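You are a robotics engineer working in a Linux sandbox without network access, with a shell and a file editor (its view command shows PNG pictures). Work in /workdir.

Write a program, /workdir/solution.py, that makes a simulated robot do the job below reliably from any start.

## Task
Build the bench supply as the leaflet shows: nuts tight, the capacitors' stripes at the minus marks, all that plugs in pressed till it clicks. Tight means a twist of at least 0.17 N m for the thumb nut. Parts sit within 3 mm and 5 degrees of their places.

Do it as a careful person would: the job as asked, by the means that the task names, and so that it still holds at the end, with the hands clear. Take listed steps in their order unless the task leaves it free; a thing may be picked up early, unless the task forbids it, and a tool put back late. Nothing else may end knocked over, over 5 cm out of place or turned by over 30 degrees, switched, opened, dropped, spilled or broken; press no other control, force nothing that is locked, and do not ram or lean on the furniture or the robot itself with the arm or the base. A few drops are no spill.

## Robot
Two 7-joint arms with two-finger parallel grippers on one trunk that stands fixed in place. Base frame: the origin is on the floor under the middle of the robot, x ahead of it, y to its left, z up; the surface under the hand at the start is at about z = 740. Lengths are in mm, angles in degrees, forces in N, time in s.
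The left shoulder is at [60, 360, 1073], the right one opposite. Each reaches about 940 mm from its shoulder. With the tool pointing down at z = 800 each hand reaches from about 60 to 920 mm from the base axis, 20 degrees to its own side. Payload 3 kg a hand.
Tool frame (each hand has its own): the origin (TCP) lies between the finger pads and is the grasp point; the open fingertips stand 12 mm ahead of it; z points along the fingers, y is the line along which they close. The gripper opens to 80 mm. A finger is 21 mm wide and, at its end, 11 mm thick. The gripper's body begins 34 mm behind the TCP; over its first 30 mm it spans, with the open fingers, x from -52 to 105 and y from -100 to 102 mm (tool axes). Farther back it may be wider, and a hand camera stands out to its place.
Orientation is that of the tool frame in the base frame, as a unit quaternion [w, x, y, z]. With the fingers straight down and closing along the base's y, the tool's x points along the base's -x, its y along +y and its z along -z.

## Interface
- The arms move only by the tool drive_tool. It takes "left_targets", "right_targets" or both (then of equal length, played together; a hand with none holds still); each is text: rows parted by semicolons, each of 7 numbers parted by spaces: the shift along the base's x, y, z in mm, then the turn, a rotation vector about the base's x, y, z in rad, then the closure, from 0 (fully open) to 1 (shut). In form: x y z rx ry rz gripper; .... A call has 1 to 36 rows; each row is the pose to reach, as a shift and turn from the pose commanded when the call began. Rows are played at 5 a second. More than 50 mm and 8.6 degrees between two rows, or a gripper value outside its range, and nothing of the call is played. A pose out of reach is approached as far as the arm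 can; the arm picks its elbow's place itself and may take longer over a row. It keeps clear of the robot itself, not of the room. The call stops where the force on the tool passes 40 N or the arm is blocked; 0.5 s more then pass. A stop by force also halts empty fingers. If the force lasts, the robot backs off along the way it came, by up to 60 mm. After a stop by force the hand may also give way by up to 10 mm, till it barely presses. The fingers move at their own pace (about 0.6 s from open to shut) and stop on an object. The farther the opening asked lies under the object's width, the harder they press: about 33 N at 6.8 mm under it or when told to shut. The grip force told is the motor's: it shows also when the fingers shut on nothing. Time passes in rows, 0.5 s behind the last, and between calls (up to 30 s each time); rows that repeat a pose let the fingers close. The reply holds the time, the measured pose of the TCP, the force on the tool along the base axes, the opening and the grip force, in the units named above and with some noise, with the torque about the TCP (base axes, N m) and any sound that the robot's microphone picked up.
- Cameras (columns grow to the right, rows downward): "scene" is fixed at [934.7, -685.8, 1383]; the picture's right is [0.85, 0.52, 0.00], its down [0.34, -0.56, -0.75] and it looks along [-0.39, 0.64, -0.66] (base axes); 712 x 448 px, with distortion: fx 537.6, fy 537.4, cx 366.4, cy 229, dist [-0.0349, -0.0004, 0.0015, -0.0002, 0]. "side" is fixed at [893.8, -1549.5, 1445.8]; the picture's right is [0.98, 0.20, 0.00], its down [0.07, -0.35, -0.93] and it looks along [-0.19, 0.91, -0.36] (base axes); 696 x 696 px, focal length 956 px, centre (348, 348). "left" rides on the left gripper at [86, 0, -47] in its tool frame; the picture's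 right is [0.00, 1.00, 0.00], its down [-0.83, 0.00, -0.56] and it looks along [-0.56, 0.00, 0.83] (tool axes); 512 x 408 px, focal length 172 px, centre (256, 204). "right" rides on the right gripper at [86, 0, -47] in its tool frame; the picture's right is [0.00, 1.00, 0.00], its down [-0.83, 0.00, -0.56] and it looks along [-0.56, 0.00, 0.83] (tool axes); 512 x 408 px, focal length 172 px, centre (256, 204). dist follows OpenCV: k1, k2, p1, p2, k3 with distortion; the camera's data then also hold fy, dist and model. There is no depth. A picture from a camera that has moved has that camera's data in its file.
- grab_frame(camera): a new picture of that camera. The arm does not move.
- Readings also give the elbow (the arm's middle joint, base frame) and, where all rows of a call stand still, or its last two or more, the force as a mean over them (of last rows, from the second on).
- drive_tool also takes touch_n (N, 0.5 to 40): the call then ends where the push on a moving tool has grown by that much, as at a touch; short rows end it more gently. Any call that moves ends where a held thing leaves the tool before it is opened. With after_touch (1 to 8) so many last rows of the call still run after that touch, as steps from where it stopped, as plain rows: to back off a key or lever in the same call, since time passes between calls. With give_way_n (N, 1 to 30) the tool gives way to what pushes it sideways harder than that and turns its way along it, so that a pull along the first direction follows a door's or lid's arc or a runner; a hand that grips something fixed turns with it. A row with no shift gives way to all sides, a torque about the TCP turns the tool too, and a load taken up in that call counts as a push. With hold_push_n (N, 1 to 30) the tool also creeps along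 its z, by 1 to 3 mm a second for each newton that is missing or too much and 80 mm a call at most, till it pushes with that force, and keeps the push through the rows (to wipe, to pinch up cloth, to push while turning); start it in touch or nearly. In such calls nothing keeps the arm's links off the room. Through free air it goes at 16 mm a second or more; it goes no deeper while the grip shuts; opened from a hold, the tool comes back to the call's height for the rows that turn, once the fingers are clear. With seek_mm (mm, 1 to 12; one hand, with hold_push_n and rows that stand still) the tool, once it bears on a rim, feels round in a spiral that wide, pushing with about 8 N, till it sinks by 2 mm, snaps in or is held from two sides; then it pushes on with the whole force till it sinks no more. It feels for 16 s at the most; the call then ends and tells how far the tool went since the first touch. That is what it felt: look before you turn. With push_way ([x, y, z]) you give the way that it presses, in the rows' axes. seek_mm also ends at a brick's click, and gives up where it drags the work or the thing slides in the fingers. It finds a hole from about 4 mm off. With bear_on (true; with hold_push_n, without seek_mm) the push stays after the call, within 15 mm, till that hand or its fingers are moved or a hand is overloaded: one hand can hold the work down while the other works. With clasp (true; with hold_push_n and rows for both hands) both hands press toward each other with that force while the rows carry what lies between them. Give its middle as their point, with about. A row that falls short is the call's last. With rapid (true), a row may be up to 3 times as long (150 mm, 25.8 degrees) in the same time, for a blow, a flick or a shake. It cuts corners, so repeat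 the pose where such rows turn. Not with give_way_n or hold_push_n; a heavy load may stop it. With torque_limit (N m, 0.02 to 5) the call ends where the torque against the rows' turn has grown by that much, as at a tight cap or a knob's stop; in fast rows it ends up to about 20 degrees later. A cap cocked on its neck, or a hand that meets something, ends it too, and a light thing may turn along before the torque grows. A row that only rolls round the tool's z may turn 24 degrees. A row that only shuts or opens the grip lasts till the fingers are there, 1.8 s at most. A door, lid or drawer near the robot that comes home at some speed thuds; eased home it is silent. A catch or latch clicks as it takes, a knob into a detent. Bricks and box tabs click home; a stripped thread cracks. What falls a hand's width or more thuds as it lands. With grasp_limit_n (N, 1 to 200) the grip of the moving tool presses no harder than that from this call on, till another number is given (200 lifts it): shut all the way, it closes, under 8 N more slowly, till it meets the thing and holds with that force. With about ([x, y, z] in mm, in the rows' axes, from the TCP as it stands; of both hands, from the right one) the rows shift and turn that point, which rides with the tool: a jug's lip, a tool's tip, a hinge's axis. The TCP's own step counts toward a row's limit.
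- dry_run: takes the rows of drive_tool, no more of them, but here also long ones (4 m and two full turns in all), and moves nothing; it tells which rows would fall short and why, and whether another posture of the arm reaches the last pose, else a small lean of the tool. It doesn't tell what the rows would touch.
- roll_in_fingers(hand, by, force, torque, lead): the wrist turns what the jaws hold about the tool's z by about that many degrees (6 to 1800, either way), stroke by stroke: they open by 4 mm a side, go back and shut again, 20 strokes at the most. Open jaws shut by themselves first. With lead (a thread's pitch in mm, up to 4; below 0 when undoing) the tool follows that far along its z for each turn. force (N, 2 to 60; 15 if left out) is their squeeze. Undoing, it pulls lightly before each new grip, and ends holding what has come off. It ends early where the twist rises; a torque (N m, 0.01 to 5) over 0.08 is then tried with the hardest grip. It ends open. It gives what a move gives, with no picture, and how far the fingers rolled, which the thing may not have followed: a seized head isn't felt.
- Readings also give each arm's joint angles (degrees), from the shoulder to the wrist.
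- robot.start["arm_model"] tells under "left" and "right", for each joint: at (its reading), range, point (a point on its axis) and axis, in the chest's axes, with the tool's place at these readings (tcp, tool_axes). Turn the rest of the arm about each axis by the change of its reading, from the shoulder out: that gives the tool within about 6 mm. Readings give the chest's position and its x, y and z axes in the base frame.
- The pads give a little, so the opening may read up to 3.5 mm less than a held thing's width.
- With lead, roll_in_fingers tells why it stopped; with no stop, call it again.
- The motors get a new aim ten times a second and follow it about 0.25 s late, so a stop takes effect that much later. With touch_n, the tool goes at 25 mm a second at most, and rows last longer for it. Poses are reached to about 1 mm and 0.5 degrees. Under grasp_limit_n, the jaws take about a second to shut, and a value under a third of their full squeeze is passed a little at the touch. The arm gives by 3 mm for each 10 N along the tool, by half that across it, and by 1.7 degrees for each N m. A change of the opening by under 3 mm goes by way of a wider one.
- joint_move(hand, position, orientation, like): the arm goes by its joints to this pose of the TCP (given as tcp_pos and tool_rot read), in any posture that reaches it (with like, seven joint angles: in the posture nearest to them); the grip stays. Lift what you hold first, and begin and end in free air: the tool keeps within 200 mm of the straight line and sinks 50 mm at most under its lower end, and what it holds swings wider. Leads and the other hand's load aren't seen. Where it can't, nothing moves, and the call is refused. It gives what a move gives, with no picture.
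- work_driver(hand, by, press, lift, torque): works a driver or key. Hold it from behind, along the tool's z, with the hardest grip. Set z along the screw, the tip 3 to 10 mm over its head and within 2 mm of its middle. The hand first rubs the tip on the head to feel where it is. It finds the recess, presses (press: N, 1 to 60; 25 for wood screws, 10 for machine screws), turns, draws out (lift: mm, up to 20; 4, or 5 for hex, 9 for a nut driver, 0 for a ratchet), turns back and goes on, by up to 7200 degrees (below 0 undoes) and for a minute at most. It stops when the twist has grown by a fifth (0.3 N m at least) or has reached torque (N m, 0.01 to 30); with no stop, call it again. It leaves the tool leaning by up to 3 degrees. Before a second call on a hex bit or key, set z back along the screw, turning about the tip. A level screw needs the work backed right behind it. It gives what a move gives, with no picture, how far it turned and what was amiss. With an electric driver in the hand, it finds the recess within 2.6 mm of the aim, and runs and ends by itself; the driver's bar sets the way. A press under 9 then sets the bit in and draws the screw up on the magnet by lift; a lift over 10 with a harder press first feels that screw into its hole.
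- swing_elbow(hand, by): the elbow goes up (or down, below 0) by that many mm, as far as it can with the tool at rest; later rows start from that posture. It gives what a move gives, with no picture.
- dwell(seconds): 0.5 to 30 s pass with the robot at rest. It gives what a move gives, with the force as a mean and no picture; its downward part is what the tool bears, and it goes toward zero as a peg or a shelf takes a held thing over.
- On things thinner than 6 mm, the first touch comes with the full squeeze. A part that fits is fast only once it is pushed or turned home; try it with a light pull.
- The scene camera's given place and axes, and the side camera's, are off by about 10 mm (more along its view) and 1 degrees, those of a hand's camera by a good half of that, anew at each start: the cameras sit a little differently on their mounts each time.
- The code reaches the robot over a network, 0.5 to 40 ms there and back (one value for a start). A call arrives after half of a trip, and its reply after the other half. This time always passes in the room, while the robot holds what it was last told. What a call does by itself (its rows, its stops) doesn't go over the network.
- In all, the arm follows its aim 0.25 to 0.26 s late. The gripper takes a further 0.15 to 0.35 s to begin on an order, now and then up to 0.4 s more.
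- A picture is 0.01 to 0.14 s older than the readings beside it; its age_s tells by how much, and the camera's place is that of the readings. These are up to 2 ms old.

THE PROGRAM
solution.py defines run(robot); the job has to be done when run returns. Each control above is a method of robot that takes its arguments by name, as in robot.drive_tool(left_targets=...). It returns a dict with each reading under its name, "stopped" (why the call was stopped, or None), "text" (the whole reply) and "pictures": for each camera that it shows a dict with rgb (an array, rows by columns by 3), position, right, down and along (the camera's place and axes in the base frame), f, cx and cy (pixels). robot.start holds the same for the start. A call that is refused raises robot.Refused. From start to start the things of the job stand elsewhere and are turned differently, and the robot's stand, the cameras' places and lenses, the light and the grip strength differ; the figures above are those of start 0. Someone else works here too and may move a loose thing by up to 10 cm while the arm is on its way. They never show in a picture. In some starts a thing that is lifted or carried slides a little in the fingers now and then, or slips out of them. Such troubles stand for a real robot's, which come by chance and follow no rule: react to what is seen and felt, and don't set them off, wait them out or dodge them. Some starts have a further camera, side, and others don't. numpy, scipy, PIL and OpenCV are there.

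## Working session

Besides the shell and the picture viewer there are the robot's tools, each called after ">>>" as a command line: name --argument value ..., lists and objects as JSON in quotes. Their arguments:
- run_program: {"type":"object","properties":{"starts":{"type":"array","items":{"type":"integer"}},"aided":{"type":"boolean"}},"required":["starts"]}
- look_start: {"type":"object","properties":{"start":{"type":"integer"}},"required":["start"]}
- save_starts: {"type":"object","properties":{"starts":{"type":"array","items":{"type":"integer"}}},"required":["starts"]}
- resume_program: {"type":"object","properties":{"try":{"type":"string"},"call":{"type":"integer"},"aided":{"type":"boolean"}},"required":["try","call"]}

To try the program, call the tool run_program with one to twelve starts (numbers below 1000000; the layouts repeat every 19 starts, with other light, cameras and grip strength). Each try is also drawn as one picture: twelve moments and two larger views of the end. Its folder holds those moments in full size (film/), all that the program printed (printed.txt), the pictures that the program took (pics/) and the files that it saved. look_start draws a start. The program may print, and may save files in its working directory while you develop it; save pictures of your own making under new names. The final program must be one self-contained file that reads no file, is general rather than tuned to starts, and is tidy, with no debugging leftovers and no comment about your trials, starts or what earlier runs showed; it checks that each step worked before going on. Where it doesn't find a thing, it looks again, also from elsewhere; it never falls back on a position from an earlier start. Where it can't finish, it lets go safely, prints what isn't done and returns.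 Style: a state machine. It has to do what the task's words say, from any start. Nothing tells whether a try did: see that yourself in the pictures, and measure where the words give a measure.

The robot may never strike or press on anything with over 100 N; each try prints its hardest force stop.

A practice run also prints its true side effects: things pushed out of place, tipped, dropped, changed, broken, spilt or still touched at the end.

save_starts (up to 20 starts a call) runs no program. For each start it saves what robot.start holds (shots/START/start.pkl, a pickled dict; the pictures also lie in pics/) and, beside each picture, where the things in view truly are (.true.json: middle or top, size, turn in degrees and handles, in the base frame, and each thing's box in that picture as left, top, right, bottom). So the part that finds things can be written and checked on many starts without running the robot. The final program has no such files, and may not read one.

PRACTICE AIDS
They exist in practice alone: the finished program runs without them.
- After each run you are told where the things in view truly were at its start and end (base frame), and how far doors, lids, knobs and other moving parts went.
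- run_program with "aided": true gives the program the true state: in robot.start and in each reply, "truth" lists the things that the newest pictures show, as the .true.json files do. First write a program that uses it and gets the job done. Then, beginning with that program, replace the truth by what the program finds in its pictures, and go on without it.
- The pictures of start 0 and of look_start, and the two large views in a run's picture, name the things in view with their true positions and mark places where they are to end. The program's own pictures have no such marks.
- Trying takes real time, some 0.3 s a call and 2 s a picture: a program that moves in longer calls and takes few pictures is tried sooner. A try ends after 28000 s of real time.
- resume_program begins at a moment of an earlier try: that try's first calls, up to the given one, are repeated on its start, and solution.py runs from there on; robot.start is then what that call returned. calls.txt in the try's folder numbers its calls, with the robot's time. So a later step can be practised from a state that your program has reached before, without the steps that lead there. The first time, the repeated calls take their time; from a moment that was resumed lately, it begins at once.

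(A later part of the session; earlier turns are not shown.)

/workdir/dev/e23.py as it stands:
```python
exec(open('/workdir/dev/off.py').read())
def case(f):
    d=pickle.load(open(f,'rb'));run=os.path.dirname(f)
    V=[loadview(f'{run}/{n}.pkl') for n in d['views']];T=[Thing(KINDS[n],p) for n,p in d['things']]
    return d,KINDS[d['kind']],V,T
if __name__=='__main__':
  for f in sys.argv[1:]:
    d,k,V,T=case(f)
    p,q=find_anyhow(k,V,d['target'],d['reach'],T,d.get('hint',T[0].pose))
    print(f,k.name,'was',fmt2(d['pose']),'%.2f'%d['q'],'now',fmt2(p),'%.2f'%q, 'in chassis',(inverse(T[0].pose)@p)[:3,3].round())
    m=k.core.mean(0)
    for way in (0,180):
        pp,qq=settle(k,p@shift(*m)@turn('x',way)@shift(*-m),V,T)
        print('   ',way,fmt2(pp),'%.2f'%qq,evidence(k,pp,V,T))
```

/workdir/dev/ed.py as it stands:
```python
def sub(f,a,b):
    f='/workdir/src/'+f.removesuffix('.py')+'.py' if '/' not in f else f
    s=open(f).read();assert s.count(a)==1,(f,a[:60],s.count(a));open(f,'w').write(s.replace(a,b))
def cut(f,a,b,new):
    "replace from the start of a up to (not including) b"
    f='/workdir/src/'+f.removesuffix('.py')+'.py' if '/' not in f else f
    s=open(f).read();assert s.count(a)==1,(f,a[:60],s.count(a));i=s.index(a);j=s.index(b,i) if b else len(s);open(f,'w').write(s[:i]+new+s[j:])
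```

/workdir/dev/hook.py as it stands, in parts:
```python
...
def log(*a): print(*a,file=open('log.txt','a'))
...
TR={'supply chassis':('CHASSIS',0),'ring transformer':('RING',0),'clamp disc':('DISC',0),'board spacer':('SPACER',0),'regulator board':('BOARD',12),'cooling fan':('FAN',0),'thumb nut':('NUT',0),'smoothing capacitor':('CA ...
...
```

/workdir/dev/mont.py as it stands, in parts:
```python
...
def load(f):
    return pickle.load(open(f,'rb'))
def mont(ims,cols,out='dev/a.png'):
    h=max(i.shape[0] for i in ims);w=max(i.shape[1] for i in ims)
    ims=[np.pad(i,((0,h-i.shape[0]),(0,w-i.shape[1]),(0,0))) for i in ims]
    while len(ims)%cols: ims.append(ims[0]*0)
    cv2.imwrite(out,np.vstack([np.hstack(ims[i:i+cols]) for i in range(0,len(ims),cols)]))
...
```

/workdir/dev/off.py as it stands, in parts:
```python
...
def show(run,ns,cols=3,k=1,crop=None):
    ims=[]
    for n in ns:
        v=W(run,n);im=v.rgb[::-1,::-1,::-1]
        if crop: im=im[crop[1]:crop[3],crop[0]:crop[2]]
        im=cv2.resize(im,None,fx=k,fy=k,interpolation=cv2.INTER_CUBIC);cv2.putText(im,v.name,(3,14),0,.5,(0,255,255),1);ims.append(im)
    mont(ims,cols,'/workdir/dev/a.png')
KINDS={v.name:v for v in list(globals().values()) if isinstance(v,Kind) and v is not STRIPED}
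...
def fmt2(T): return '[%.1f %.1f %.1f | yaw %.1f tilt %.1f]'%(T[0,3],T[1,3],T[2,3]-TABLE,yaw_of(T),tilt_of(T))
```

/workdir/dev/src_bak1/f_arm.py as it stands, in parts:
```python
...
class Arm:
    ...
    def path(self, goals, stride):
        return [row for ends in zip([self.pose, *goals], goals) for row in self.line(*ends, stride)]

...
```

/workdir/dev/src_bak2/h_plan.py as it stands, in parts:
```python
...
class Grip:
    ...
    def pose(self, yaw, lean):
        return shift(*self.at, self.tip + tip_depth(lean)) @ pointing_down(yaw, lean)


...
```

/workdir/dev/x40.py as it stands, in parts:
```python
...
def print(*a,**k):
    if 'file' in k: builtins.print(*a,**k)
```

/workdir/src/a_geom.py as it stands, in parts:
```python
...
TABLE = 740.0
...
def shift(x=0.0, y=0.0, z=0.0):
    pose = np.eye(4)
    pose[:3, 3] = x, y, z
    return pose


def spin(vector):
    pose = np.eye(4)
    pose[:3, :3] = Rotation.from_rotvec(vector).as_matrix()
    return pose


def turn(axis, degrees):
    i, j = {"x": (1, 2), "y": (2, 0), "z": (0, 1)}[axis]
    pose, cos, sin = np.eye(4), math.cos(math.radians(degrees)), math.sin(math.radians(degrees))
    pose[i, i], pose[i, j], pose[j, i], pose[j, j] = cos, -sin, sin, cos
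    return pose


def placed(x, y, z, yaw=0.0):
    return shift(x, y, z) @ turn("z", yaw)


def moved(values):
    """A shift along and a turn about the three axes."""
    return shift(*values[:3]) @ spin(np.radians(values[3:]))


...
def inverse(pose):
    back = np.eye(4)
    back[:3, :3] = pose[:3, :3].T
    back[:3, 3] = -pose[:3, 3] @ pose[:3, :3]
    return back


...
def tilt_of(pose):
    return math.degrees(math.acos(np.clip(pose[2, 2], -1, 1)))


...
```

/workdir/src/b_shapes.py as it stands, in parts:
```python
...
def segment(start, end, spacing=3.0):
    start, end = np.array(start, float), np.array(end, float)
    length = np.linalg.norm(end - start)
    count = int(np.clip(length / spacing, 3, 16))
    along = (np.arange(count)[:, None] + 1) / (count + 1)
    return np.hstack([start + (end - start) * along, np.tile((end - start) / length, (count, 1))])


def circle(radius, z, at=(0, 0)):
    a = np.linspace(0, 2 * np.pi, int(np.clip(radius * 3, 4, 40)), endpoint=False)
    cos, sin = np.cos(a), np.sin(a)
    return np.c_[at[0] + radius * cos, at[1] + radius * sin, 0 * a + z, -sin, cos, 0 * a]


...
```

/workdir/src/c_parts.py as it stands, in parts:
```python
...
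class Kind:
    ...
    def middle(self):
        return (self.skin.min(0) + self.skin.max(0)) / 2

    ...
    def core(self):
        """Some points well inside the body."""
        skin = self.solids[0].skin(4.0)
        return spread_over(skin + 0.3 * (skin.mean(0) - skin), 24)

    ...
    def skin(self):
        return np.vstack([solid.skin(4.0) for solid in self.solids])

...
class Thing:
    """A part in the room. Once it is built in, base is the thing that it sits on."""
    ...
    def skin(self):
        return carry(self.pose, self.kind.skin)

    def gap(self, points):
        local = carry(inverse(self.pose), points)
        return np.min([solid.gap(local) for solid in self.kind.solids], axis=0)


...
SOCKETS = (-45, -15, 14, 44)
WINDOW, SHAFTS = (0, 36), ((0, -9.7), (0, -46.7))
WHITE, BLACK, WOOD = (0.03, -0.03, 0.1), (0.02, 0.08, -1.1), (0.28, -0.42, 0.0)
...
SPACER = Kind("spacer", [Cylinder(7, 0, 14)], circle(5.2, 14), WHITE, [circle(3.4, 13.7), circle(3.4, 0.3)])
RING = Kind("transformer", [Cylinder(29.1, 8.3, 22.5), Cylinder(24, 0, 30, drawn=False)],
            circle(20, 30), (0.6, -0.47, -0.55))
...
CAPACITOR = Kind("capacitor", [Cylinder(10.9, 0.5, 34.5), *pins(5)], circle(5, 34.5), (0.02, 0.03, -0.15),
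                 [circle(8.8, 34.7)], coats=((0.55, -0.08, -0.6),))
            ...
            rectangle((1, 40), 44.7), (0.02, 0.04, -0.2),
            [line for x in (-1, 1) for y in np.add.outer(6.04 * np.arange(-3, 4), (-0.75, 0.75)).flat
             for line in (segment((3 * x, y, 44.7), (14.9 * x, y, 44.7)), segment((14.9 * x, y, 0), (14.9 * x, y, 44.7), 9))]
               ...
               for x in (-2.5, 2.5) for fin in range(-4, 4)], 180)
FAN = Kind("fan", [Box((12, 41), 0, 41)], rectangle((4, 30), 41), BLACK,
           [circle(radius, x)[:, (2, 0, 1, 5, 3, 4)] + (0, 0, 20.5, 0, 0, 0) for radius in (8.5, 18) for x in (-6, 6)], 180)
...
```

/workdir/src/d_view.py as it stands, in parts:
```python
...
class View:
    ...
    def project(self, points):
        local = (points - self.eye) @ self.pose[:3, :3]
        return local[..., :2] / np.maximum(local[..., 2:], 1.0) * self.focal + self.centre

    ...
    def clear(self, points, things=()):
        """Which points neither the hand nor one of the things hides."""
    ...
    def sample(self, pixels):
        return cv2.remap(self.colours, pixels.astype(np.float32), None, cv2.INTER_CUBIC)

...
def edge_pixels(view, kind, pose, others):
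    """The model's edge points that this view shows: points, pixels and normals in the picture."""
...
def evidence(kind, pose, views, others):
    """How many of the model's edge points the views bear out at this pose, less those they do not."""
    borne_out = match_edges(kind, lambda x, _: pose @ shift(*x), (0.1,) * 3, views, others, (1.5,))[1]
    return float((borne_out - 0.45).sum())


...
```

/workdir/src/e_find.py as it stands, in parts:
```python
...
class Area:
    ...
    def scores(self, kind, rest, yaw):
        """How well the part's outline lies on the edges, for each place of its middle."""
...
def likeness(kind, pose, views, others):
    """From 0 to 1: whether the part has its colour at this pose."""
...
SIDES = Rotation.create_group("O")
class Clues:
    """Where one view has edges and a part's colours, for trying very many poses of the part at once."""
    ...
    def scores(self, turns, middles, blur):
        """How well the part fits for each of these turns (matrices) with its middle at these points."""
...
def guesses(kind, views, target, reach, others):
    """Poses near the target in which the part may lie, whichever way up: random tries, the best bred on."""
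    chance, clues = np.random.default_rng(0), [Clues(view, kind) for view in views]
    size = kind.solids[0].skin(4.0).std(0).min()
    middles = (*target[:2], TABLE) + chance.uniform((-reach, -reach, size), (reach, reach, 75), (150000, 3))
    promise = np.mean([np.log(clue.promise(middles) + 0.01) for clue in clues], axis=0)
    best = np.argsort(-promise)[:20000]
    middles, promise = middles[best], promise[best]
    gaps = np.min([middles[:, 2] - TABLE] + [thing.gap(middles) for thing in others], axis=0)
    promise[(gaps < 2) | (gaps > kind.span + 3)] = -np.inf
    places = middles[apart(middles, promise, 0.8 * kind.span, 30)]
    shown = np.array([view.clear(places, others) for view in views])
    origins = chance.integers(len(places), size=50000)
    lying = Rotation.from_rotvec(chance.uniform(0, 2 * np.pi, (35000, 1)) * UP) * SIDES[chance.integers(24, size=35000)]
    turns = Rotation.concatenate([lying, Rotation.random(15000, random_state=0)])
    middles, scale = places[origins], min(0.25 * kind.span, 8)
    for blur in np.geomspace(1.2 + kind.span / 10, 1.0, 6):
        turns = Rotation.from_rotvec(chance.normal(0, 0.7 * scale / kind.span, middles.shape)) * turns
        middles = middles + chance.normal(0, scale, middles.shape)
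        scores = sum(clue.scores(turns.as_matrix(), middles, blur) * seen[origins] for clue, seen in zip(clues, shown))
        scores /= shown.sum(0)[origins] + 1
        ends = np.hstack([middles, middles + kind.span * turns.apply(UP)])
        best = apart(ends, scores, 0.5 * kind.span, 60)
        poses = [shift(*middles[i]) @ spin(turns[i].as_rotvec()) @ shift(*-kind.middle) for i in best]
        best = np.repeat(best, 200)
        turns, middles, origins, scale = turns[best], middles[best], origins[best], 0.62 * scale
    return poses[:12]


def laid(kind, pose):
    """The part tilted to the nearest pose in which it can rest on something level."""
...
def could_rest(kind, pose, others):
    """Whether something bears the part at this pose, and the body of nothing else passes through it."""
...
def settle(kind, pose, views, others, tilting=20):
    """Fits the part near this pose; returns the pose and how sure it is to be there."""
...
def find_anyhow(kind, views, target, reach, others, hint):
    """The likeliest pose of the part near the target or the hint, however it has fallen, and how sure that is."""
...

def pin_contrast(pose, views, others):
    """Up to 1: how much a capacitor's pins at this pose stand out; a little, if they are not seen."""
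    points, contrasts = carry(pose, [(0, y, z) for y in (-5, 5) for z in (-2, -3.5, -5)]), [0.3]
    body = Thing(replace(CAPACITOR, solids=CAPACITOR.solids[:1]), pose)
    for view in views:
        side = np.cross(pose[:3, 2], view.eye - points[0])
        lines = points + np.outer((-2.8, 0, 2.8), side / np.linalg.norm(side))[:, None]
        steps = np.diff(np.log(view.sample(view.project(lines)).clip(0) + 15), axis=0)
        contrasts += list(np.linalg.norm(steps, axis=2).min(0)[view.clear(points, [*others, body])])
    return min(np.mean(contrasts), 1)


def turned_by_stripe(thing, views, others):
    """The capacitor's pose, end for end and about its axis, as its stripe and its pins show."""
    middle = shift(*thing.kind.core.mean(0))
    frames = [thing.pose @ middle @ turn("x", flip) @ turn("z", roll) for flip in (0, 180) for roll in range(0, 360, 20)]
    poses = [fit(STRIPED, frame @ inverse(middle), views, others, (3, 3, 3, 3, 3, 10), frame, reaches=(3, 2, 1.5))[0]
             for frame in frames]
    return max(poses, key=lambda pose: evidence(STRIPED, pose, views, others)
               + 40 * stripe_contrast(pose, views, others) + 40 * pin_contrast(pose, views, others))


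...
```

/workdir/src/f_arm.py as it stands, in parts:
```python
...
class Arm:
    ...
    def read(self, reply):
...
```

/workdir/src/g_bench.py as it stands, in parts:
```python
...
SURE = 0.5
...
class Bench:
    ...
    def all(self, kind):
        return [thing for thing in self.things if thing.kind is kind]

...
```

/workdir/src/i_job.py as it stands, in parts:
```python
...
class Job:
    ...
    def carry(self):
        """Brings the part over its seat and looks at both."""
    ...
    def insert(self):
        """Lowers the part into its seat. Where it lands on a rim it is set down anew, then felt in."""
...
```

```bash
cd /workdir; cat > dev/ev.py <<'E'
# find_anyhow against truth on the aided drop runs:  ev.py [kind ...]  (OLD=1: logged result)
exec(open('/workdir/dev/e23.py').read().split("if __name__")[0])
import collections,multiprocessing
NAME={globals()[v[0]].name:k for k,v in TR.items()}
def truth_of(f,d):
    tr=None
    for n in d['views']: tr=pickle.load(open(os.path.dirname(f)+f'/{n}.pkl','rb')).get('truth') or tr
    k=d['kind'];c=[t for t in tr or [] if t['name']==NAME.get(k)]
    known=[carry(p,KINDS[k].middle) for n,p in d['things'] if n==k]
    c=[t for t in c if all(np.linalg.norm(t['centre']-m)>8 for m in known)]
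    return c[0] if len(c)==1 else None
def one(f):
    d,k,V,T=case(f);t=truth_of(f,d);t0=time.time()
    p,q=(d['pose'],d['q']) if os.environ.get('OLD') else find_anyhow(k,V,d['target'],d['reach'],T,d.get('hint',T[0].pose))
    e=np.linalg.norm(carry(p,k.middle)-t['centre']);dt=abs(tilt_of(p)-t.get('tilt',0))
    if k in (SPACER,RING): dt=min(dt,abs(180-tilt_of(p)-t.get('tilt',0)))
    if k is FAN: dt=0
    off=np.abs((np.array(t['centre'])-d['target'])[:2]).max()
    return f,k.name,e,dt,q,off<d['reach'] and t['centre'][2]>735,t.get('tilt',0),time.time()-t0
if __name__=='__main__':
    F=[]
    for f in sorted(glob.glob('runs/03[23]_*/any_*.pkl')+glob.glob('runs/03[5-9]_*/any_*.pkl')):
        d=pickle.load(open(f,'rb'))
        if (len(sys.argv)<2 or any(a in d['kind'] for a in sys.argv[1:])) and truth_of(f,d): F.append(f)
    S=collections.defaultdict(collections.Counter);R=multiprocessing.Pool(2).map(one,F,1)
    for f,k,e,dt,q,inside,tilt,t in R:
        ok=e<3.2 and dt<14;c=('right' if ok else 'WRONG' if inside else 'absent')+('' if q>SURE else '?');S[k][c]+=1
        if c not in('right','absent?') or os.environ.get('ALL'): print(f[5:-4],k,c,'err %.1f dtilt %.0f q %.2f tilt %d'%(e,dt,q,tilt))
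    for k in S: print(k,dict(S[k]))
    print('cpu',np.mean([r[-1] for r in R]))
E
export OMP_NUM_THREADS=1; OLD=1 python3 dev/ev.py
```

```text
032_start101/any_w113 capacitor WRONG err 8.1 dtilt 0 q 0.66 tilt 90
032_start101/any_w117 capacitor WRONG err 7.5 dtilt 0 q 0.67 tilt 90
032_start102/any_w040 clamp disc WRONG? err 1.2 dtilt 21 q 0.48 tilt 159
032_start102/any_w044 clamp disc WRONG? err 1.7 dtilt 21 q 0.49 tilt 159
032_start102/any_w048 clamp disc right? err 1.2 dtilt 1 q 0.44 tilt 159
032_start102/any_w052 clamp disc WRONG? err 1.7 dtilt 21 q 0.44 tilt 159
032_start102/any_w060 clamp disc WRONG? err 131.5 dtilt 26 q 0.42 tilt 159
032_start102/any_w069 thumb nut right? err 0.5 dtilt 0 q 0.41 tilt 0
032_start103/any_w130 relay right? err 2.4 dtilt 7 q 0.49 tilt 34
033_start104/any_w068 capacitor right? err 1.4 dtilt 0 q 0.49 tilt 90
033_start104/any_w093 relay WRONG err 6.5 dtilt 180 q 0.64 tilt 180
033_start105/any_w067 capacitor absent err 207.5 dtilt 86 q 0.53 tilt 90
033_start105/any_w071 capacitor absent err 206.9 dtilt 90 q 0.57 tilt 90
033_start105/any_w155 fuse carrier WRONG err 3.3 dtilt 9 q 0.56 tilt 90
033_start105/any_w161 heat sink WRONG? err 7.2 dtilt 0 q 0.42 tilt 90
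033_start105/any_w165 heat sink WRONG err 22.1 dtilt 19 q 0.53 tilt 90
033_start105/any_w169 heat sink WRONG err 71.8 dtilt 2 q 0.54 tilt 90
033_start105/any_w177 heat sink WRONG? err 19.4 dtilt 90 q 0.45 tilt 90
033_start105/any_w181 heat sink WRONG? err 11.2 dtilt 90 q 0.46 tilt 90
033_start106/any_w141 fuse carrier right? err 0.7 dtilt 3 q 0.48 tilt 180
033_start106/any_w161 heat sink WRONG? err 12.5 dtilt 4 q 0.36 tilt 90
033_start106/any_w165 heat sink WRONG? err 13.6 dtilt 0 q 0.39 tilt 90
033_start106/any_w169 heat sink WRONG err 7.0 dtilt 0 q 0.72 tilt 90
033_start107/any_w106 capacitor absent err 156.3 dtilt 90 q 0.52 tilt 0
033_start107/any_w110 capacitor absent err 154.6 dtilt 90 q 0.55 tilt 0
033_start107/any_w115 capacitor absent err 529.2 dtilt 90 q 0.65 tilt 0
033_start107/any_w123 relay absent err 144.1 dtilt 90 q 0.72 tilt 0
033_start107/any_w127 relay absent err 136.9 dtilt 90 q 0.66 tilt 0
033_start107/any_w132 relay absent err 399.4 dtilt 90 q 0.75 tilt 0
033_start107/any_w137 relay absent err 468.3 dtilt 41 q 0.58 tilt 0
033_start107/any_w143 rectifier absent err 43.8 dtilt 180 q 0.62 tilt 0
033_start107/any_w147 rectifier absent err 44.4 dtilt 180 q 0.71 tilt 0
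033_start107/any_w152 rectifier absent err 480.3 dtilt 90 q 0.62 tilt 0
033_start107/any_w157 rectifier absent err 479.9 dtilt 41 q 0.53 tilt 0
033_start107/any_w163 fuse carrier absent err 171.6 dtilt 88 q 0.61 tilt 0
033_start107/any_w167 fuse carrier absent err 171.0 dtilt 88 q 0.65 tilt 0
033_start107/any_w171 fuse carrier absent err 152.2 dtilt 91 q 0.65 tilt 0
033_start107/any_w176 fuse carrier absent err 449.6 dtilt 81 q 0.51 tilt 0
033_start107/any_w186 heat sink absent err 88.9 dtilt 90 q 0.52 tilt 0
033_start107/any_w190 heat sink WRONG err 96.0 dtilt 90 q 0.51 tilt 0
033_start107/any_w194 heat sink WRONG? err 89.1 dtilt 90 q 0.45 tilt 0
033_start107/any_w206 heat sink absent err 95.9 dtilt 90 q 0.55 tilt 0
033_start107/any_w210 heat sink WRONG? err 89.0 dtilt 90 q 0.46 tilt 0
033_start107/any_w214 heat sink absent err 95.7 dtilt 90 q 0.53 tilt 0
033_start107/any_w218 heat sink WRONG? err 89.0 dtilt 90 q 0.48 tilt 0
033_start107/any_w222 heat sink absent err 95.6 dtilt 90 q 0.52 tilt 0
033_start107/any_w226 heat sink WRONG? err 89.0 dtilt 90 q 0.49 tilt 0
033_start107/any_w230 heat sink absent err 95.9 dtilt 90 q 0.55 tilt 0
033_start107/any_w234 heat sink WRONG err 79.0 dtilt 90 q 0.76 tilt 0
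033_start107/any_w239 heat sink absent err 572.5 dtilt 28 q 0.65 tilt 0
033_start107/any_w245 fan absent err 245.8 dtilt 0 q 0.75 tilt 0
033_start107/any_w249 fan absent err 212.3 dtilt 0 q 0.80 tilt 0
033_start107/any_w253 fan absent err 212.3 dtilt 0 q 0.82 tilt 0
033_start107/any_w257 fan absent err 205.4 dtilt 0 q 0.82 tilt 0
033_start107/any_w261 fan absent err 205.7 dtilt 0 q 0.84 tilt 0
033_start107/any_w265 fan absent err 196.1 dtilt 0 q 0.75 tilt 0
033_start107/any_w269 fan absent err 189.5 dtilt 0 q 0.85 tilt 0
033_start107/any_w273 fan absent err 206.6 dtilt 0 q 0.82 tilt 0
033_start107/any_w277 fan absent err 216.3 dtilt 0 q 0.81 tilt 0
033_start107/any_w281 fan absent err 206.6 dtilt 0 q 0.79 tilt 0
033_start107/any_w285 fan absent err 216.7 dtilt 0 q 0.81 tilt 0
033_start107/any_w289 fan absent err 207.7 dtilt 0 q 0.77 tilt 0
033_start107/any_w293 fan absent err 217.3 dtilt 0 q 0.78 tilt 0
033_start107/any_w297 fan absent err 208.7 dtilt 0 q 0.83 tilt 0
board {'right': 2}
clamp disc {'right': 22, 'WRONG?': 4, 'right?': 1, 'absent?': 2}
thumb nut {'right': 26, 'right?': 1}
spacer {'right': 5}
capacitor {'WRONG': 2, 'right': 24, 'absent?': 2, 'right?': 1, 'absent': 5}
relay {'right': 14, 'right?': 1, 'WRONG': 1, 'absent': 4}
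transformer {'right': 3}
rectifier {'right': 10, 'absent': 4}
fuse carrier {'right': 13, 'WRONG': 1, 'right?': 1, 'absent': 4}
heat sink {'right': 8, 'WRONG?': 9, 'WRONG': 5, 'absent?': 4, 'absent': 6}
fan {'absent?': 1, 'right': 18, 'absent': 14}
cpu 9.923134375055996e-05
```

```bash
cd /workdir; python3 - <<'E'
import sys;sys.path.insert(0,'dev')
from ed import *
cut('c_parts','''            [line for x in (-1, 1) for y in np.add''','FAN = Kind','''            [segment((3 * x, y, z), (14.9 * x, y, z)) for x in (-1, 1) for y in FINS for z in (0, 44.7)]
            + [segment((x, y, 0), (x, y, 44.7), 9) for x in (-14.9, 14.9) for y in FINS]
            + [segment((x, 6.04 * fin + 1, z), (x, 6.04 * fin + 5, z))
               for x in (-2.5, 2.5) for fin in range(-4, 4) for z in (0, 44.7)], 180)
''')
sub('c_parts','''WINDOW, SHAFTS =''','''FINS = [6.04 * fin + side for fin in range(-3, 4) for side in (-0.75, 0.75)]
WINDOW, SHAFTS =''')
sub('/workdir/dev/ev.py',"and truth_of(f,d): F","and truth_of(f,d) and not ('033_start107' in f and f[-8:]>'w105'): F")
E
cat > dev/e39.py <<'E'
exec(open('/workdir/dev/ev.py').read().rsplit("if __name__",1)[0])
for f in sys.argv[1:]:
    d,k,V,T=case(f);t=truth_of(f,d);print(f,t['centre'],t['yaw'],t.get('tilt'))
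    C=[settle(k,placed(*t['centre'],t['yaw']+dy)@spin(w)@shift(*-k.middle),V,T) for w in SIDES.as_rotvec() for dy in(0,)]
    p,q=max(C,key=lambda r:r[1]);cl=[Clues(v,k) for v in V]
    def cs(p): return np.round([np.mean([c.scores(p[None,:3,:3],carry(p,k.middle)[None],b)[0] for c in cl]) for b in(4.9,2.5,1.)],3)
    print('  true',carry(p,k.middle).round(),fmt2(p),'%.2f'%q,cs(p))
    for g in guesses(k,V,d['target'],d['reach'],T)[:5]:
        p,q=settle(k,g,V,T);print('      ',carry(g,k.middle).round(),fmt2(g),'%.2f'%q,cs(g))
E
export OMP_NUM_THREADS=1; python3 dev/e39.py runs/033_start106/any_w16[159].pkl & python3 dev/e39.py runs/033_start105/any_w16[15].pkl runs/033_start105/any_w177.pkl > /tmp/b.out; wait; cat /tmp/b.out
```

```text
runs/033_start106/any_w161.pkl [703.0, -120.0, 770.0] -147.0 90
  true [ 704. -120.  769.] [714.1 -135.9 29.5 | yaw 122.2 tilt 90.6] 0.46 [0.263 0.26  0.223]
       [ 703. -118.  770.] [713.6 -133.9 28.3 | yaw -82.1 tilt 85.5] 0.34 [0.42  0.45  0.426]
       [ 698. -115.  756.] [687.0 -99.7 14.6 | yaw -86.5 tilt 85.8] 0.00 [0.474 0.437 0.359]
       [ 703. -125.  757.] [716.3 -138.7 16.3 | yaw -66.2 tilt 89.1] 0.00 [0.433 0.398 0.339]
       [ 704. -114.  747.] [691.3 -100.3 8.0 | yaw -45.2 tilt 93.5] 0.00 [0.461 0.413 0.331]
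       [ 701. -119.  764.] [706.9 -136.2 28.8 | yaw 94.4 tilt 104.7] 0.00 [0.466 0.416 0.331]
runs/033_start106/any_w165.pkl [703.0, -120.0, 770.0] -147.0 90
  true [ 703. -120.  767.] [713.2 -135.9 27.5 | yaw 118.0 tilt 91.0] 0.51 [0.291 0.287 0.249]
       [ 699. -114.  767.] [688.1 -98.6 27.7 | yaw -40.4 tilt 91.9] 0.77 [0.427 0.445 0.427]
       [ 704. -106.  757.] [693.2 -91.2 18.9 | yaw -42.4 tilt 97.1] 0.33 [0.443 0.39  0.334]
       [ 699. -107.  781.] [684.9 -96.2 47.2 | yaw -176.0 tilt 108.0] 0.35 [0.421 0.398 0.3  ]
       [ 722. -117.  791.] [737.4 -106.4 47.7 | yaw -21.3 tilt 78.5] 0.41 [0.349 0.327 0.3  ]
       [ 701. -109.  774.] [714.6 -121.6 28.4 | yaw 100.7 tilt 71.8] 0.19 [0.424 0.39  0.298]
runs/033_start106/any_w169.pkl [703.0, -120.0, 770.0] -147.0 90
  true [ 702. -120.  771.] [712.8 -135.7 30.9 | yaw -56.6 tilt 88.6] 0.53 [0.247 0.296 0.26 ]
       [ 700. -113.  769.] [689.6 -97.2 29.5 | yaw -37.6 tilt 92.1] 0.73 [0.445 0.474 0.446]
       [ 704. -120.  766.] [713.7 -136.4 28.2 | yaw -81.4 tilt 98.1] 0.30 [0.473 0.455 0.376]
       [ 701. -108.  759.] [689.0 -96.4 27.5 | yaw -11.0 tilt 115.4] 0.00 [0.514 0.46  0.365]
       [ 710. -101.  742.] [698.9 -86.4 2.8 | yaw -36.6 tilt 91.9] 0.00 [0.454 0.441 0.364]
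       [ 713. -113.  746.] [721.0 -129.6 6.7 | yaw 40.9 tilt 91.3] 0.00 [0.421 0.419 0.348]
runs/033_start105/any_w161.pkl [689.0, -117.0, 764.0] 86.0 90
  true [ 689. -117.  763.] [670.3 -115.5 23.1 | yaw 176.6 tilt 90.3] 0.41 [0.145 0.1   0.052]
       [718. -98. 746.] [732.3 -109.8 6.9 | yaw 146.8 tilt 93.3] 0.00 [0.525 0.496 0.417]
       [709. -93. 746.] [694.0 -82.0 5.3 | yaw 139.9 tilt 87.7] 0.00 [0.518 0.479 0.401]
       [704. -89. 744.] [719.1 -100.5 2.9 | yaw 148.7 tilt 87.6] 0.00 [0.506 0.468 0.397]
       [704. -97. 758.] [719.5 -107.2 17.0 | yaw 156.3 tilt 87.9] 0.00 [0.497 0.459 0.384]
       [720. -93. 734.] [705.2 -82.3 -9.0 | yaw 142.1 tilt 80.5] 0.00 [0.515 0.48  0.383]
runs/033_start105/any_w165.pkl [689.0, -117.0, 764.0] 86.0 90
  true [ 690. -117.  764.] [671.2 -114.9 24.5 | yaw 175.5 tilt 92.0] 0.35 [0.172 0.111 0.059]
       [715. -98. 751.] [701.7 -87.2 3.8 | yaw -115.2 tilt 66.8] 0.00 [0.452 0.457 0.41 ]
       [ 704. -101.  755.] [691.1 -87.7 10.7 | yaw -6.1 tilt 76.0] 0.00 [0.451 0.451 0.408]
       [ 710. -100.  741.] [721.5 -114.5 4.8 | yaw 129.4 tilt 102.0] 0.00 [0.499 0.479 0.4  ]
       [ 691. -102.  743.] [678.2 -89.1 6.6 | yaw 157.4 tilt 101.9] 0.00 [0.47  0.458 0.396]
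       [ 708. -101.  758.] [721.4 -112.8 25.6 | yaw 133.6 tilt 112.8] 0.00 [0.478 0.455 0.396]
runs/033_start105/any_w177.pkl [689.0, -118.0, 764.0] 80.0 90
  true [ 689. -118.  763.] [685.6 -136.8 22.5 | yaw -100.1 tilt 87.3] 0.42 [ 0.078  0.017 -0.001]
       [ 841. -121.  753.] [855.8 -132.0 15.7 | yaw -125.5 tilt 99.6] 0.00 [0.313 0.308 0.292]
       [ 842. -125.  733.] [856.0 -137.1 -3.5 | yaw -127.7 tilt 100.4] 0.00 [0.348 0.326 0.279]
       [ 864. -128.  757.] [878.7 -138.6 22.8 | yaw 47.3 tilt 108.4] 0.00 [0.325 0.313 0.272]
       [747. -66. 758.] [734.8 -52.5 23.9 | yaw 6.3 tilt 109.5] 0.00 [0.355 0.336 0.309]
       [743. -82. 735.] [757.3 -94.1 -7.3 | yaw -95.5 tilt 83.0] 0.00 [0.313 0.334 0.309]
```

```bash
cd /workdir; python3 - <<'E'
import sys;sys.path.insert(0,'dev')
from ed import *
cut('e_find','''    size = kind.solids[0].skin(4.0).std(0).min()''','''    places = middles[apart''','''    near = [thing for thing in others if math.dist(thing.pose[:2, 3], target[:2]) < thing.kind.radius + 2 * reach]
    least = max(-kind.solids[0].gap(kind.middle[None])[0] - 3, 2)

    def clearance(points):
        return np.min([points[:, 2] - TABLE] + [thing.gap(points) for thing in near], axis=0)

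    middles = (*target[:2], TABLE) + chance.uniform((-reach, -reach, least), (reach, reach, 75), (150000, 3))
    promise = np.mean([np.log(clue.promise(middles) + 0.01) for clue in clues], axis=0)
    best = np.argsort(-promise)[:20000]
    middles, promise, gaps = middles[best], promise[best], clearance(middles[best])
    promise[(gaps < least) | (gaps > kind.span + 3)] = -np.inf
''')
sub('e_find','''        scores /= shown.sum(0)[origins] + 1
''','''        scores *= np.where(clearance(middles) < least, 0.5, 1) / (shown.sum(0)[origins] + 1)
''')
cut('e_find','def pin_contrast','def turned_by_stripe','''def pin_contrast(kind, pose, views, others):
    """Up to 1: how much the part's pins at this pose stand out; a little, if they are not seen."""
    points = carry(pose, [(*pin.at, z) for pin in kind.solids if pin.low < 0 for z in (-2, -3.5, -5)])
    body, contrasts = Thing(replace(kind, solids=kind.solids[:1]), pose), [0.3]
    for view in views:
        side = np.cross(pose[:3, 2], view.eye - points[0])
        lines = points + np.outer((-2.8, 0, 2.8), side / np.linalg.norm(side))[:, None]
        steps = np.diff(np.log(view.sample(view.project(lines)).clip(0) + 15), axis=0)
        contrasts += list(np.linalg.norm(steps, axis=2).min(0)[view.clear(points, [*others, body])])
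    return min(np.mean(contrasts), 1)


''')
sub('e_find','40 * pin_contrast(pose,','40 * pin_contrast(CAPACITOR, pose,')
E
cat > dev/e40.py <<'E'
exec(open('/workdir/dev/ev.py').read().rsplit("if __name__",1)[0])
F=[f for f in sorted(glob.glob('runs/03[234]_*/any_*.pkl')) if pickle.load(open(f,'rb'))['kind'] in sys.argv[1:] and not ('205' in f and f[-8:]>'w083')]
def go(f):
    d,k,V,T=case(f);t=truth_of(f,d) if not ('033_start107' in f and f[-8:]>'w105') else None
    p,q=find_anyhow(k,V,d['target'],d['reach'],T,d.get('hint',T[0].pose));m=shift(*k.core.mean(0));o=f[5:-4]+' %s %.2f'%(k.name[:5],q)
    for P in(p,p@m@turn('y',180)@inverse(m)):
        o+=' | tilt %3.0f err %4.1f pins %.2f ev %4.0f'%(tilt_of(P),np.linalg.norm(carry(P,k.middle)-t['centre']) if t else -1,pin_contrast(k,P,V,T),evidence(k,P,V,T))
    pickle.dump(p,open('/tmp/p_%s.pkl'%f[5:-4].replace('/','_'),'wb'))
    return o
print('\n'.join(multiprocessing.Pool(2).map(go,F,1)))
E
export OMP_NUM_THREADS=1; time python3 dev/e40.py 'heat sink' relay rectifier
```

```text
032_start101/any_w143 relay 0.93 | tilt  47 err  0.8 pins 0.30 ev   93 | tilt 133 err  6.4 pins 0.09 ev   52
032_start101/any_w147 relay 0.89 | tilt  41 err  1.0 pins 0.30 ev  106 | tilt 139 err  6.2 pins 0.13 ev   63
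032_start103/any_w125 relay 0.57 | tilt  90 err  0.5 pins 0.79 ev   31 | tilt  90 err  6.8 pins 0.14 ev   12
032_start103/any_w130 relay 0.49 | tilt  41 err  2.4 pins 0.30 ev   12 | tilt 139 err  4.8 pins 0.04 ev  -39
032_start103/any_w134 relay 0.53 | tilt  41 err  1.7 pins 0.30 ev   17 | tilt 139 err  5.4 pins 0.04 ev  -41
033_start104/any_w093 relay 0.62 | tilt   0 err  6.5 pins 0.30 ev   39 | tilt 180 err  0.8 pins 0.43 ev   19
033_start104/any_w097 relay 0.62 | tilt 180 err  0.8 pins 0.49 ev   50 | tilt   0 err  6.4 pins 0.30 ev   45
033_start104/any_w101 relay 0.64 | tilt 180 err  0.8 pins 0.70 ev   55 | tilt   0 err  6.4 pins 0.30 ev   41
033_start104/any_w106 relay 0.65 | tilt  90 err  0.9 pins 0.47 ev   57 | tilt  90 err  7.1 pins 0.06 ev   49
033_start104/any_w111 relay 0.81 | tilt  90 err  0.5 pins 1.00 ev  118 | tilt  90 err  6.5 pins 0.05 ev  102
033_start104/any_w116 relay 0.86 | tilt  90 err  0.4 pins 1.00 ev  126 | tilt  90 err  6.5 pins 0.07 ev   93
033_start104/any_w121 relay 0.83 | tilt  90 err  0.4 pins 1.00 ev  118 | tilt  90 err  6.9 pins 0.08 ev   88
033_start104/any_w126 relay 0.88 | tilt  34 err  0.4 pins 0.30 ev  102 | tilt 146 err  6.6 pins 0.08 ev   52
033_start104/any_w132 recti 0.58 | tilt  41 err  0.7 pins 0.38 ev   36 | tilt 139 err  7.1 pins 0.10 ev   15
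033_start104/any_w136 recti 0.57 | tilt  41 err  0.8 pins 0.30 ev   33 | tilt 139 err  7.5 pins 0.12 ev  -10
033_start104/any_w157 heat  0.55 | tilt  28 err 18.0 pins 0.30 ev  117 | tilt 152 err 19.0 pins 0.31 ev  103
033_start104/any_w161 heat  0.72 | tilt  28 err  0.4 pins 0.30 ev  330 | tilt 152 err  7.0 pins 0.26 ev  308
033_start105/any_w104 recti 0.73 | tilt 180 err  0.6 pins 0.53 ev   83 | tilt   0 err  7.2 pins 0.30 ev   50
033_start105/any_w108 recti 0.81 | tilt 180 err  0.3 pins 1.00 ev  100 | tilt   0 err  7.3 pins 0.30 ev   41
033_start105/any_w113 recti 0.76 | tilt  90 err  1.0 pins 0.96 ev   87 | tilt  90 err  6.7 pins 0.10 ev   54
033_start105/any_w118 recti 0.65 | tilt  41 err  0.5 pins 0.30 ev   48 | tilt 139 err  7.1 pins 0.09 ev   11
033_start105/any_w161 heat  0.50 | tilt  94 err 13.6 pins 0.40 ev   85 | tilt  86 err 15.9 pins 0.53 ev   85
033_start105/any_w165 heat  0.56 | tilt  62 err  8.0 pins 0.30 ev  195 | tilt 118 err 13.1 pins 0.09 ev  186
033_start105/any_w169 heat  0.45 | tilt  96 err 71.5 pins 0.21 ev   12 | tilt  84 err 74.8 pins 0.10 ev   10
033_start105/any_w173 heat  0.53 | tilt  80 err 43.6 pins 0.30 ev  129 | tilt 100 err 46.0 pins 0.10 ev  119
033_start105/any_w177 heat  0.45 | tilt   0 err 18.6 pins 0.30 ev   29 | tilt 180 err 21.5 pins 0.62 ev   24
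033_start105/any_w181 heat  0.52 | tilt 109 err 19.9 pins 0.44 ev   87 | tilt  71 err 20.5 pins 0.10 ev   76
033_start105/any_w185 heat  0.58 | tilt  99 err  5.1 pins 0.30 ev  172 | tilt  81 err  8.1 pins 0.42 ev  170
033_start105/any_w189 heat  0.75 | tilt  90 err  0.6 pins 1.00 ev  455 | tilt  90 err  7.3 pins 0.31 ev  427
033_start105/any_w194 heat  0.84 | tilt  90 err  0.4 pins 0.86 ev  510 | tilt  90 err  7.2 pins 0.38 ev  492
033_start106/any_w104 relay 0.71 | tilt  90 err  0.6 pins 1.00 ev   61 | tilt  90 err  7.1 pins 0.11 ev   20
033_start106/any_w108 relay 0.76 | tilt  90 err  0.6 pins 1.00 ev   83 | tilt  90 err  7.1 pins 0.11 ev   38
033_start106/any_w113 relay 0.65 | tilt  41 err  1.2 pins 0.30 ev   49 | tilt 139 err  6.8 pins 0.06 ev   22
033_start106/any_w119 recti 0.78 | tilt  90 err  0.7 pins 0.56 ev   80 | tilt  90 err  7.5 pins 0.19 ev   40
033_start106/any_w123 recti 0.59 | tilt  90 err  0.6 pins 1.00 ev   38 | tilt  90 err  8.0 pins 0.20 ev   -5
033_start106/any_w128 recti 0.55 | tilt  41 err  0.9 pins 0.30 ev   20 | tilt 139 err  6.8 pins 0.08 ev  -26
033_start106/any_w135 recti 0.56 | tilt  41 err  1.0 pins 0.30 ev   28 | tilt 139 err  6.8 pins 0.09 ev  -19
033_start106/any_w161 heat  0.43 | tilt  78 err 13.5 pins 0.32 ev  -14 | tilt 102 err 11.0 pins 0.24 ev  -18
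033_start106/any_w165 heat  0.42 | tilt  86 err 14.8 pins 0.23 ev  -31 | tilt  94 err 12.6 pins 0.27 ev  -41
033_start106/any_w169 heat  0.36 | tilt  90 err  6.3 pins 1.00 ev  -91 | tilt  90 err  8.6 pins 0.11 ev  -97
033_start106/any_w173 heat  0.75 | tilt  90 err  0.5 pins 0.73 ev  320 | tilt  90 err  6.9 pins 0.15 ev  304
033_start106/any_w178 heat  0.75 | tilt  90 err  0.8 pins 0.88 ev  300 | tilt  90 err  6.4 pins 0.13 ev  262
033_start106/any_w183 heat  0.70 | tilt  28 err  0.8 pins 0.30 ev  281 | tilt 152 err  6.2 pins 0.18 ev  266
033_start107/any_w123 relay 0.72 | tilt  90 err -1.0 pins 0.20 ev   56 | tilt  90 err -1.0 pins 0.86 ev   30
033_start107/any_w127 relay 0.66 | tilt  90 err -1.0 pins 1.00 ev   55 | tilt  90 err -1.0 pins 0.14 ev   56
033_start107/any_w132 relay 0.75 | tilt  90 err -1.0 pins 1.00 ev   99 | tilt  90 err -1.0 pins 0.09 ev   72
033_start107/any_w137 relay 0.60 | tilt  41 err -1.0 pins 0.30 ev   34 | tilt 139 err -1.0 pins 0.06 ev  -20
033_start107/any_w143 recti 0.62 | tilt 180 err -1.0 pins 0.57 ev   48 | tilt   0 err -1.0 pins 0.30 ev    3
033_start107/any_w147 recti 0.71 | tilt 180 err -1.0 pins 0.90 ev   76 | tilt   0 err -1.0 pins 0.30 ev   25
033_start107/any_w152 recti 0.63 | tilt  90 err -1.0 pins 0.94 ev   50 | tilt  90 err -1.0 pins 0.18 ev   14
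033_start107/any_w157 recti 0.54 | tilt  41 err -1.0 pins 0.30 ev   18 | tilt 139 err -1.0 pins 0.12 ev  -16
033_start107/any_w182 heat  0.62 | tilt  90 err -1.0 pins 0.30 ev  217 | tilt  90 err -1.0 pins 0.43 ev  197
033_start107/any_w186 heat  0.62 | tilt  90 err -1.0 pins 0.18 ev  199 | tilt  90 err -1.0 pins 0.15 ev  202
033_start107/any_w190 heat  0.61 | tilt  90 err -1.0 pins 0.22 ev  201 | tilt  90 err -1.0 pins 0.35 ev  200
033_start107/any_w194 heat  0.58 | tilt  90 err -1.0 pins 0.33 ev  150 | tilt  90 err -1.0 pins 0.28 ev  148
033_start107/any_w198 heat  0.59 | tilt  90 err -1.0 pins 0.17 ev  173 | tilt  90 err -1.0 pins 0.22 ev  178
033_start107/any_w202 heat  0.51 | tilt  90 err -1.0 pins 0.41 ev   71 | tilt  90 err -1.0 pins 0.13 ev   66
033_start107/any_w206 heat  0.63 | tilt  90 err -1.0 pins 0.14 ev  225 | tilt  90 err -1.0 pins 0.20 ev  218
033_start107/any_w210 heat  0.58 | tilt  90 err -1.0 pins 0.19 ev  147 | tilt  90 err -1.0 pins 0.30 ev  144
033_start107/any_w214 heat  0.62 | tilt  90 err -1.0 pins 0.13 ev  221 | tilt  90 err -1.0 pins 0.17 ev  213
033_start107/any_w218 heat  0.49 | tilt  90 err -1.0 pins 0.31 ev   50 | tilt  90 err -1.0 pins 0.29 ev   46
033_start107/any_w222 heat  0.60 | tilt  90 err -1.0 pins 0.17 ev  181 | tilt  90 err -1.0 pins 0.16 ev  182
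033_start107/any_w226 heat  0.60 | tilt  90 err -1.0 pins 0.20 ev  178 | tilt  90 err -1.0 pins 0.28 ev  173
033_start107/any_w230 heat  0.64 | tilt  90 err -1.0 pins 0.13 ev  233 | tilt  90 err -1.0 pins 0.17 ev  233
033_start107/any_w234 heat  0.55 | tilt  90 err -1.0 pins 0.26 ev  116 | tilt  90 err -1.0 pins 0.15 ev  119
033_start107/any_w239 heat  0.67 | tilt  28 err -1.0 pins 0.30 ev  279 | tilt 152 err -1.0 pins 0.18 ev  253
034_start200/any_w019 recti 0.82 | tilt   0 err -1.0 pins 0.30 ev   73 | tilt 180 err -1.0 pins 0.16 ev   10
034_start205/any_w051 heat  0.38 | tilt   0 err -1.0 pins 0.30 ev  -32 | tilt 180 err -1.0 pins 0.82 ev  -39
034_start205/any_w055 heat  0.69 | tilt  58 err -1.0 pins 0.33 ev  252 | tilt 122 err -1.0 pins 0.33 ev  245
034_start205/any_w059 heat  0.80 | tilt 108 err -1.0 pins 0.75 ev  407 | tilt  72 err -1.0 pins 0.17 ev  398
034_start205/any_w066 heat  0.76 | tilt 180 err -1.0 pins 0.31 ev  406 | tilt   0 err -1.0 pins 0.30 ev  400
034_start205/any_w074 heat  0.78 | tilt   0 err -1.0 pins 0.30 ev  426 | tilt 180 err -1.0 pins 0.32 ev  435
034_start205/any_w078 heat  0.75 | tilt 180 err -1.0 pins 0.30 ev  406 | tilt   0 err -1.0 pins 0.30 ev  394
034_start205/any_w082 heat  0.78 | tilt 180 err -1.0 pins 0.39 ev  440 | tilt   0 err -1.0 pins 0.30 ev  426
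real	5m16.367s
user	8m37.128s
sys	1m39.909s
```

```bash
cd /workdir; cat > dev/e41.py <<'E'
exec(open('/workdir/dev/ev.py').read().rsplit("if __name__",1)[0])
F=['033_start104/any_w157','033_start105/any_w161','033_start105/any_w165','033_start105/any_w177','033_start105/any_w181','033_start105/any_w185','033_start106/any_w161','033_start106/any_w165','033_start106/any_w169','033_start107/any_w182','033_start107/any_w186','033_start107/any_w202','034_start205/any_w051','034_start205/any_w055']
def go(n):
    f='runs/%s.pkl'%n;d,k,V,T=case(f);t=truth_of(f,d) if '107' not in n else None
    p=pickle.load(open('/tmp/p_%s.pkl'%n.replace('/','_'),'rb'));p,q=settle(k,p,V,T);m=shift(*k.core.mean(0));rng=np.random.default_rng(0);o=n+' %.2f'%q;t0=time.time()
    for it in range(6):
        if MODE==0: C=[p@m@moved(rng.normal(0,(5,5,5,8,8,8)))@inverse(m) for _ in range(20)]
        else: C=[p@shift(*s*a) for a in np.eye(3) for s in(-6,6)]+[p@m@moved(rng.normal(0,(5,5,5,8,8,8)))@inverse(m) for _ in range(10)]+[laid(k,p)]
        p,q=max([settle(k,c,V,T) for c in C]+[(p,q)],key=lambda r:r[1]);o+=' %.2f'%q
    return o+' tilt %.0f err %.1f %.0fs'%(tilt_of(p),np.linalg.norm(carry(p,k.middle)-t['centre']) if t else -1,time.time()-t0)
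for MODE in(0,1): print('\n'.join(multiprocessing.Pool(2).map(go,F,1)),'\n')
E
export OMP_NUM_THREADS=1; time python3 dev/e41.py
```

```text
033_start104/any_w157 0.54 0.54 0.54 0.54 0.54 0.54 0.54 tilt 27 err 18.0 8s
033_start105/any_w161 0.50 0.50 0.50 0.51 0.51 0.51 0.51 tilt 90 err 8.7 8s
033_start105/any_w165 0.56 0.56 0.56 0.56 0.56 0.56 0.56 tilt 62 err 8.0 7s
033_start105/any_w177 0.45 0.48 0.48 0.48 0.48 0.51 0.51 tilt 5 err 9.8 7s
033_start105/any_w181 0.52 0.52 0.52 0.53 0.54 0.54 0.54 tilt 104 err 17.9 8s
033_start105/any_w185 0.58 0.58 0.58 0.58 0.60 0.60 0.60 tilt 91 err 1.8 9s
033_start106/any_w161 0.42 0.42 0.45 0.45 0.45 0.45 0.45 tilt 87 err 11.8 7s
033_start106/any_w165 0.41 0.47 0.47 0.51 0.51 0.51 0.51 tilt 87 err 7.1 8s
033_start106/any_w169 0.37 0.46 0.46 0.46 0.46 0.46 0.46 tilt 95 err 17.5 7s
033_start107/any_w182 0.62 0.62 0.62 0.62 0.62 0.62 0.62 tilt 90 err -1.0 7s
033_start107/any_w186 0.62 0.62 0.62 0.62 0.62 0.62 0.62 tilt 89 err -1.0 6s
033_start107/any_w202 0.52 0.52 0.52 0.52 0.52 0.52 0.52 tilt 90 err -1.0 7s
034_start205/any_w051 0.39 0.40 0.40 0.40 0.42 0.42 0.42 tilt 18 err -1.0 7s
034_start205/any_w055 0.68 0.68 0.71 0.71 0.71 0.71 0.71 tilt 58 err -1.0 7s 

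033_start104/any_w157 0.54 0.59 0.63 0.74 0.74 0.74 0.74 tilt 27 err 0.7 7s
033_start105/any_w161 0.50 0.52 0.52 0.52 0.52 0.52 0.52 tilt 94 err 7.9 7s
033_start105/any_w165 0.56 0.57 0.57 0.57 0.57 0.57 0.57 tilt 62 err 12.2 6s
033_start105/any_w177 0.45 0.48 0.49 0.50 0.50 0.50 0.52 tilt 1 err 7.3 6s
033_start105/any_w181 0.52 0.52 0.52 0.52 0.54 0.54 0.54 tilt 103 err 18.2 6s
033_start105/any_w185 0.58 0.58 0.58 0.58 0.58 0.58 0.58 tilt 98 err 4.6 7s
033_start106/any_w161 0.42 0.42 0.42 0.45 0.45 0.45 0.45 tilt 87 err 11.8 6s
033_start106/any_w165 0.41 0.47 0.57 0.78 0.78 0.78 0.78 tilt 90 err 7.0 6s
033_start106/any_w169 0.37 0.46 0.46 0.46 0.46 0.46 0.46 tilt 95 err 17.5 7s
033_start107/any_w182 0.62 0.75 0.75 0.75 0.75 0.75 0.75 tilt 90 err -1.0 6s
033_start107/any_w186 0.62 0.68 0.83 0.84 0.84 0.84 0.84 tilt 90 err -1.0 5s
033_start107/any_w202 0.52 0.57 0.78 0.78 0.78 0.78 0.78 tilt 90 err -1.0 5s
034_start205/any_w051 0.39 0.39 0.40 0.40 0.42 0.42 0.42 tilt 7 err -1.0 6s
034_start205/any_w055 0.68 0.83 0.83 0.83 0.83 0.83 0.83 tilt 60 err -1.0 6s 

real	1m37.147s
user	3m10.324s
sys	0m0.168s
```

```bash
cd /workdir; cat > dev/e42.py <<'E'
exec(open('/workdir/dev/ev.py').read().rsplit("if __name__",1)[0])
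ims=[]
for f in sys.argv[1:]:
    d,k,V,T=case(f);t=truth_of(f,d);print(f,t['centre'],t['yaw'],t.get('tilt'))
    C=[settle(k,placed(*t['centre'],y)@turn('y',90)@shift(*-k.middle),V,T) for y in range(0,360,5)]
    p,q=max(C,key=lambda r:r[1]);cl=[Clues(v,k) for v in V]
    def cs(p): return np.round([np.mean([c.scores(p[None,:3,:3],carry(p,k.middle)[None],b)[0] for c in cl]) for b in(4.9,2.5,1.)],3)
    print('  true',carry(p,k.middle).round(),fmt2(p),'%.2f'%q,cs(p),likeness(k,p,V,T),could_rest(k,p,T))
    for v in V:
        c=v.project(carry(p,k.middle));r=int(k.span*v.focal/np.linalg.norm(v.eye-carry(p,k.middle))*1.4)+4
        s=300/(2*r);M=np.array([[s,0,150-s*c[0]],[0,s,150-s*c[1]]]);im=cv2.warpAffine(v.rgb[...,::-1],M,(300,300),flags=cv2.INTER_CUBIC)
        for a in edge_pixels(v,k,p,T)[1]: cv2.circle(im,tuple((M@np.r_[a[:2],1]).round().astype(int).tolist()),1,(255,0,255),-1)
        im=im[::-1,::-1].copy();cv2.putText(im,v.name,(3,14),0,.5,(0,255,255),1);ims.append(im)
mont(ims,4,'/workdir/dev/a.png')
E
export OMP_NUM_THREADS=1; time python3 dev/e42.py runs/033_start105/any_w165.pkl runs/033_start105/any_w177.pkl runs/033_start106/any_w161.pkl
```

```text
runs/033_start105/any_w165.pkl [689.0, -117.0, 764.0] 86.0 90
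  true [ 689. -117.  763.] [703.4 -129.7 23.4 | yaw 139.1 tilt 89.9] 0.75 [0.207 0.302 0.34 ] 0.768926086976002 True
runs/033_start105/any_w177.pkl [689.0, -118.0, 764.0] 80.0 90
  true [ 689. -117.  763.] [703.2 -129.7 23.4 | yaw 139.1 tilt 89.7] 0.76 [0.369 0.424 0.457] 0.8592723718418797 True
runs/033_start106/any_w161.pkl [703.0, -120.0, 770.0] -147.0 90
  true [ 704. -120.  769.] [713.3 -136.3 30.8 | yaw 118.6 tilt 94.6] 0.48 [0.285 0.287 0.268] 0.9047933868803106 True
real	0m15.189s
user	0m15.004s
sys	0m0.164s
```

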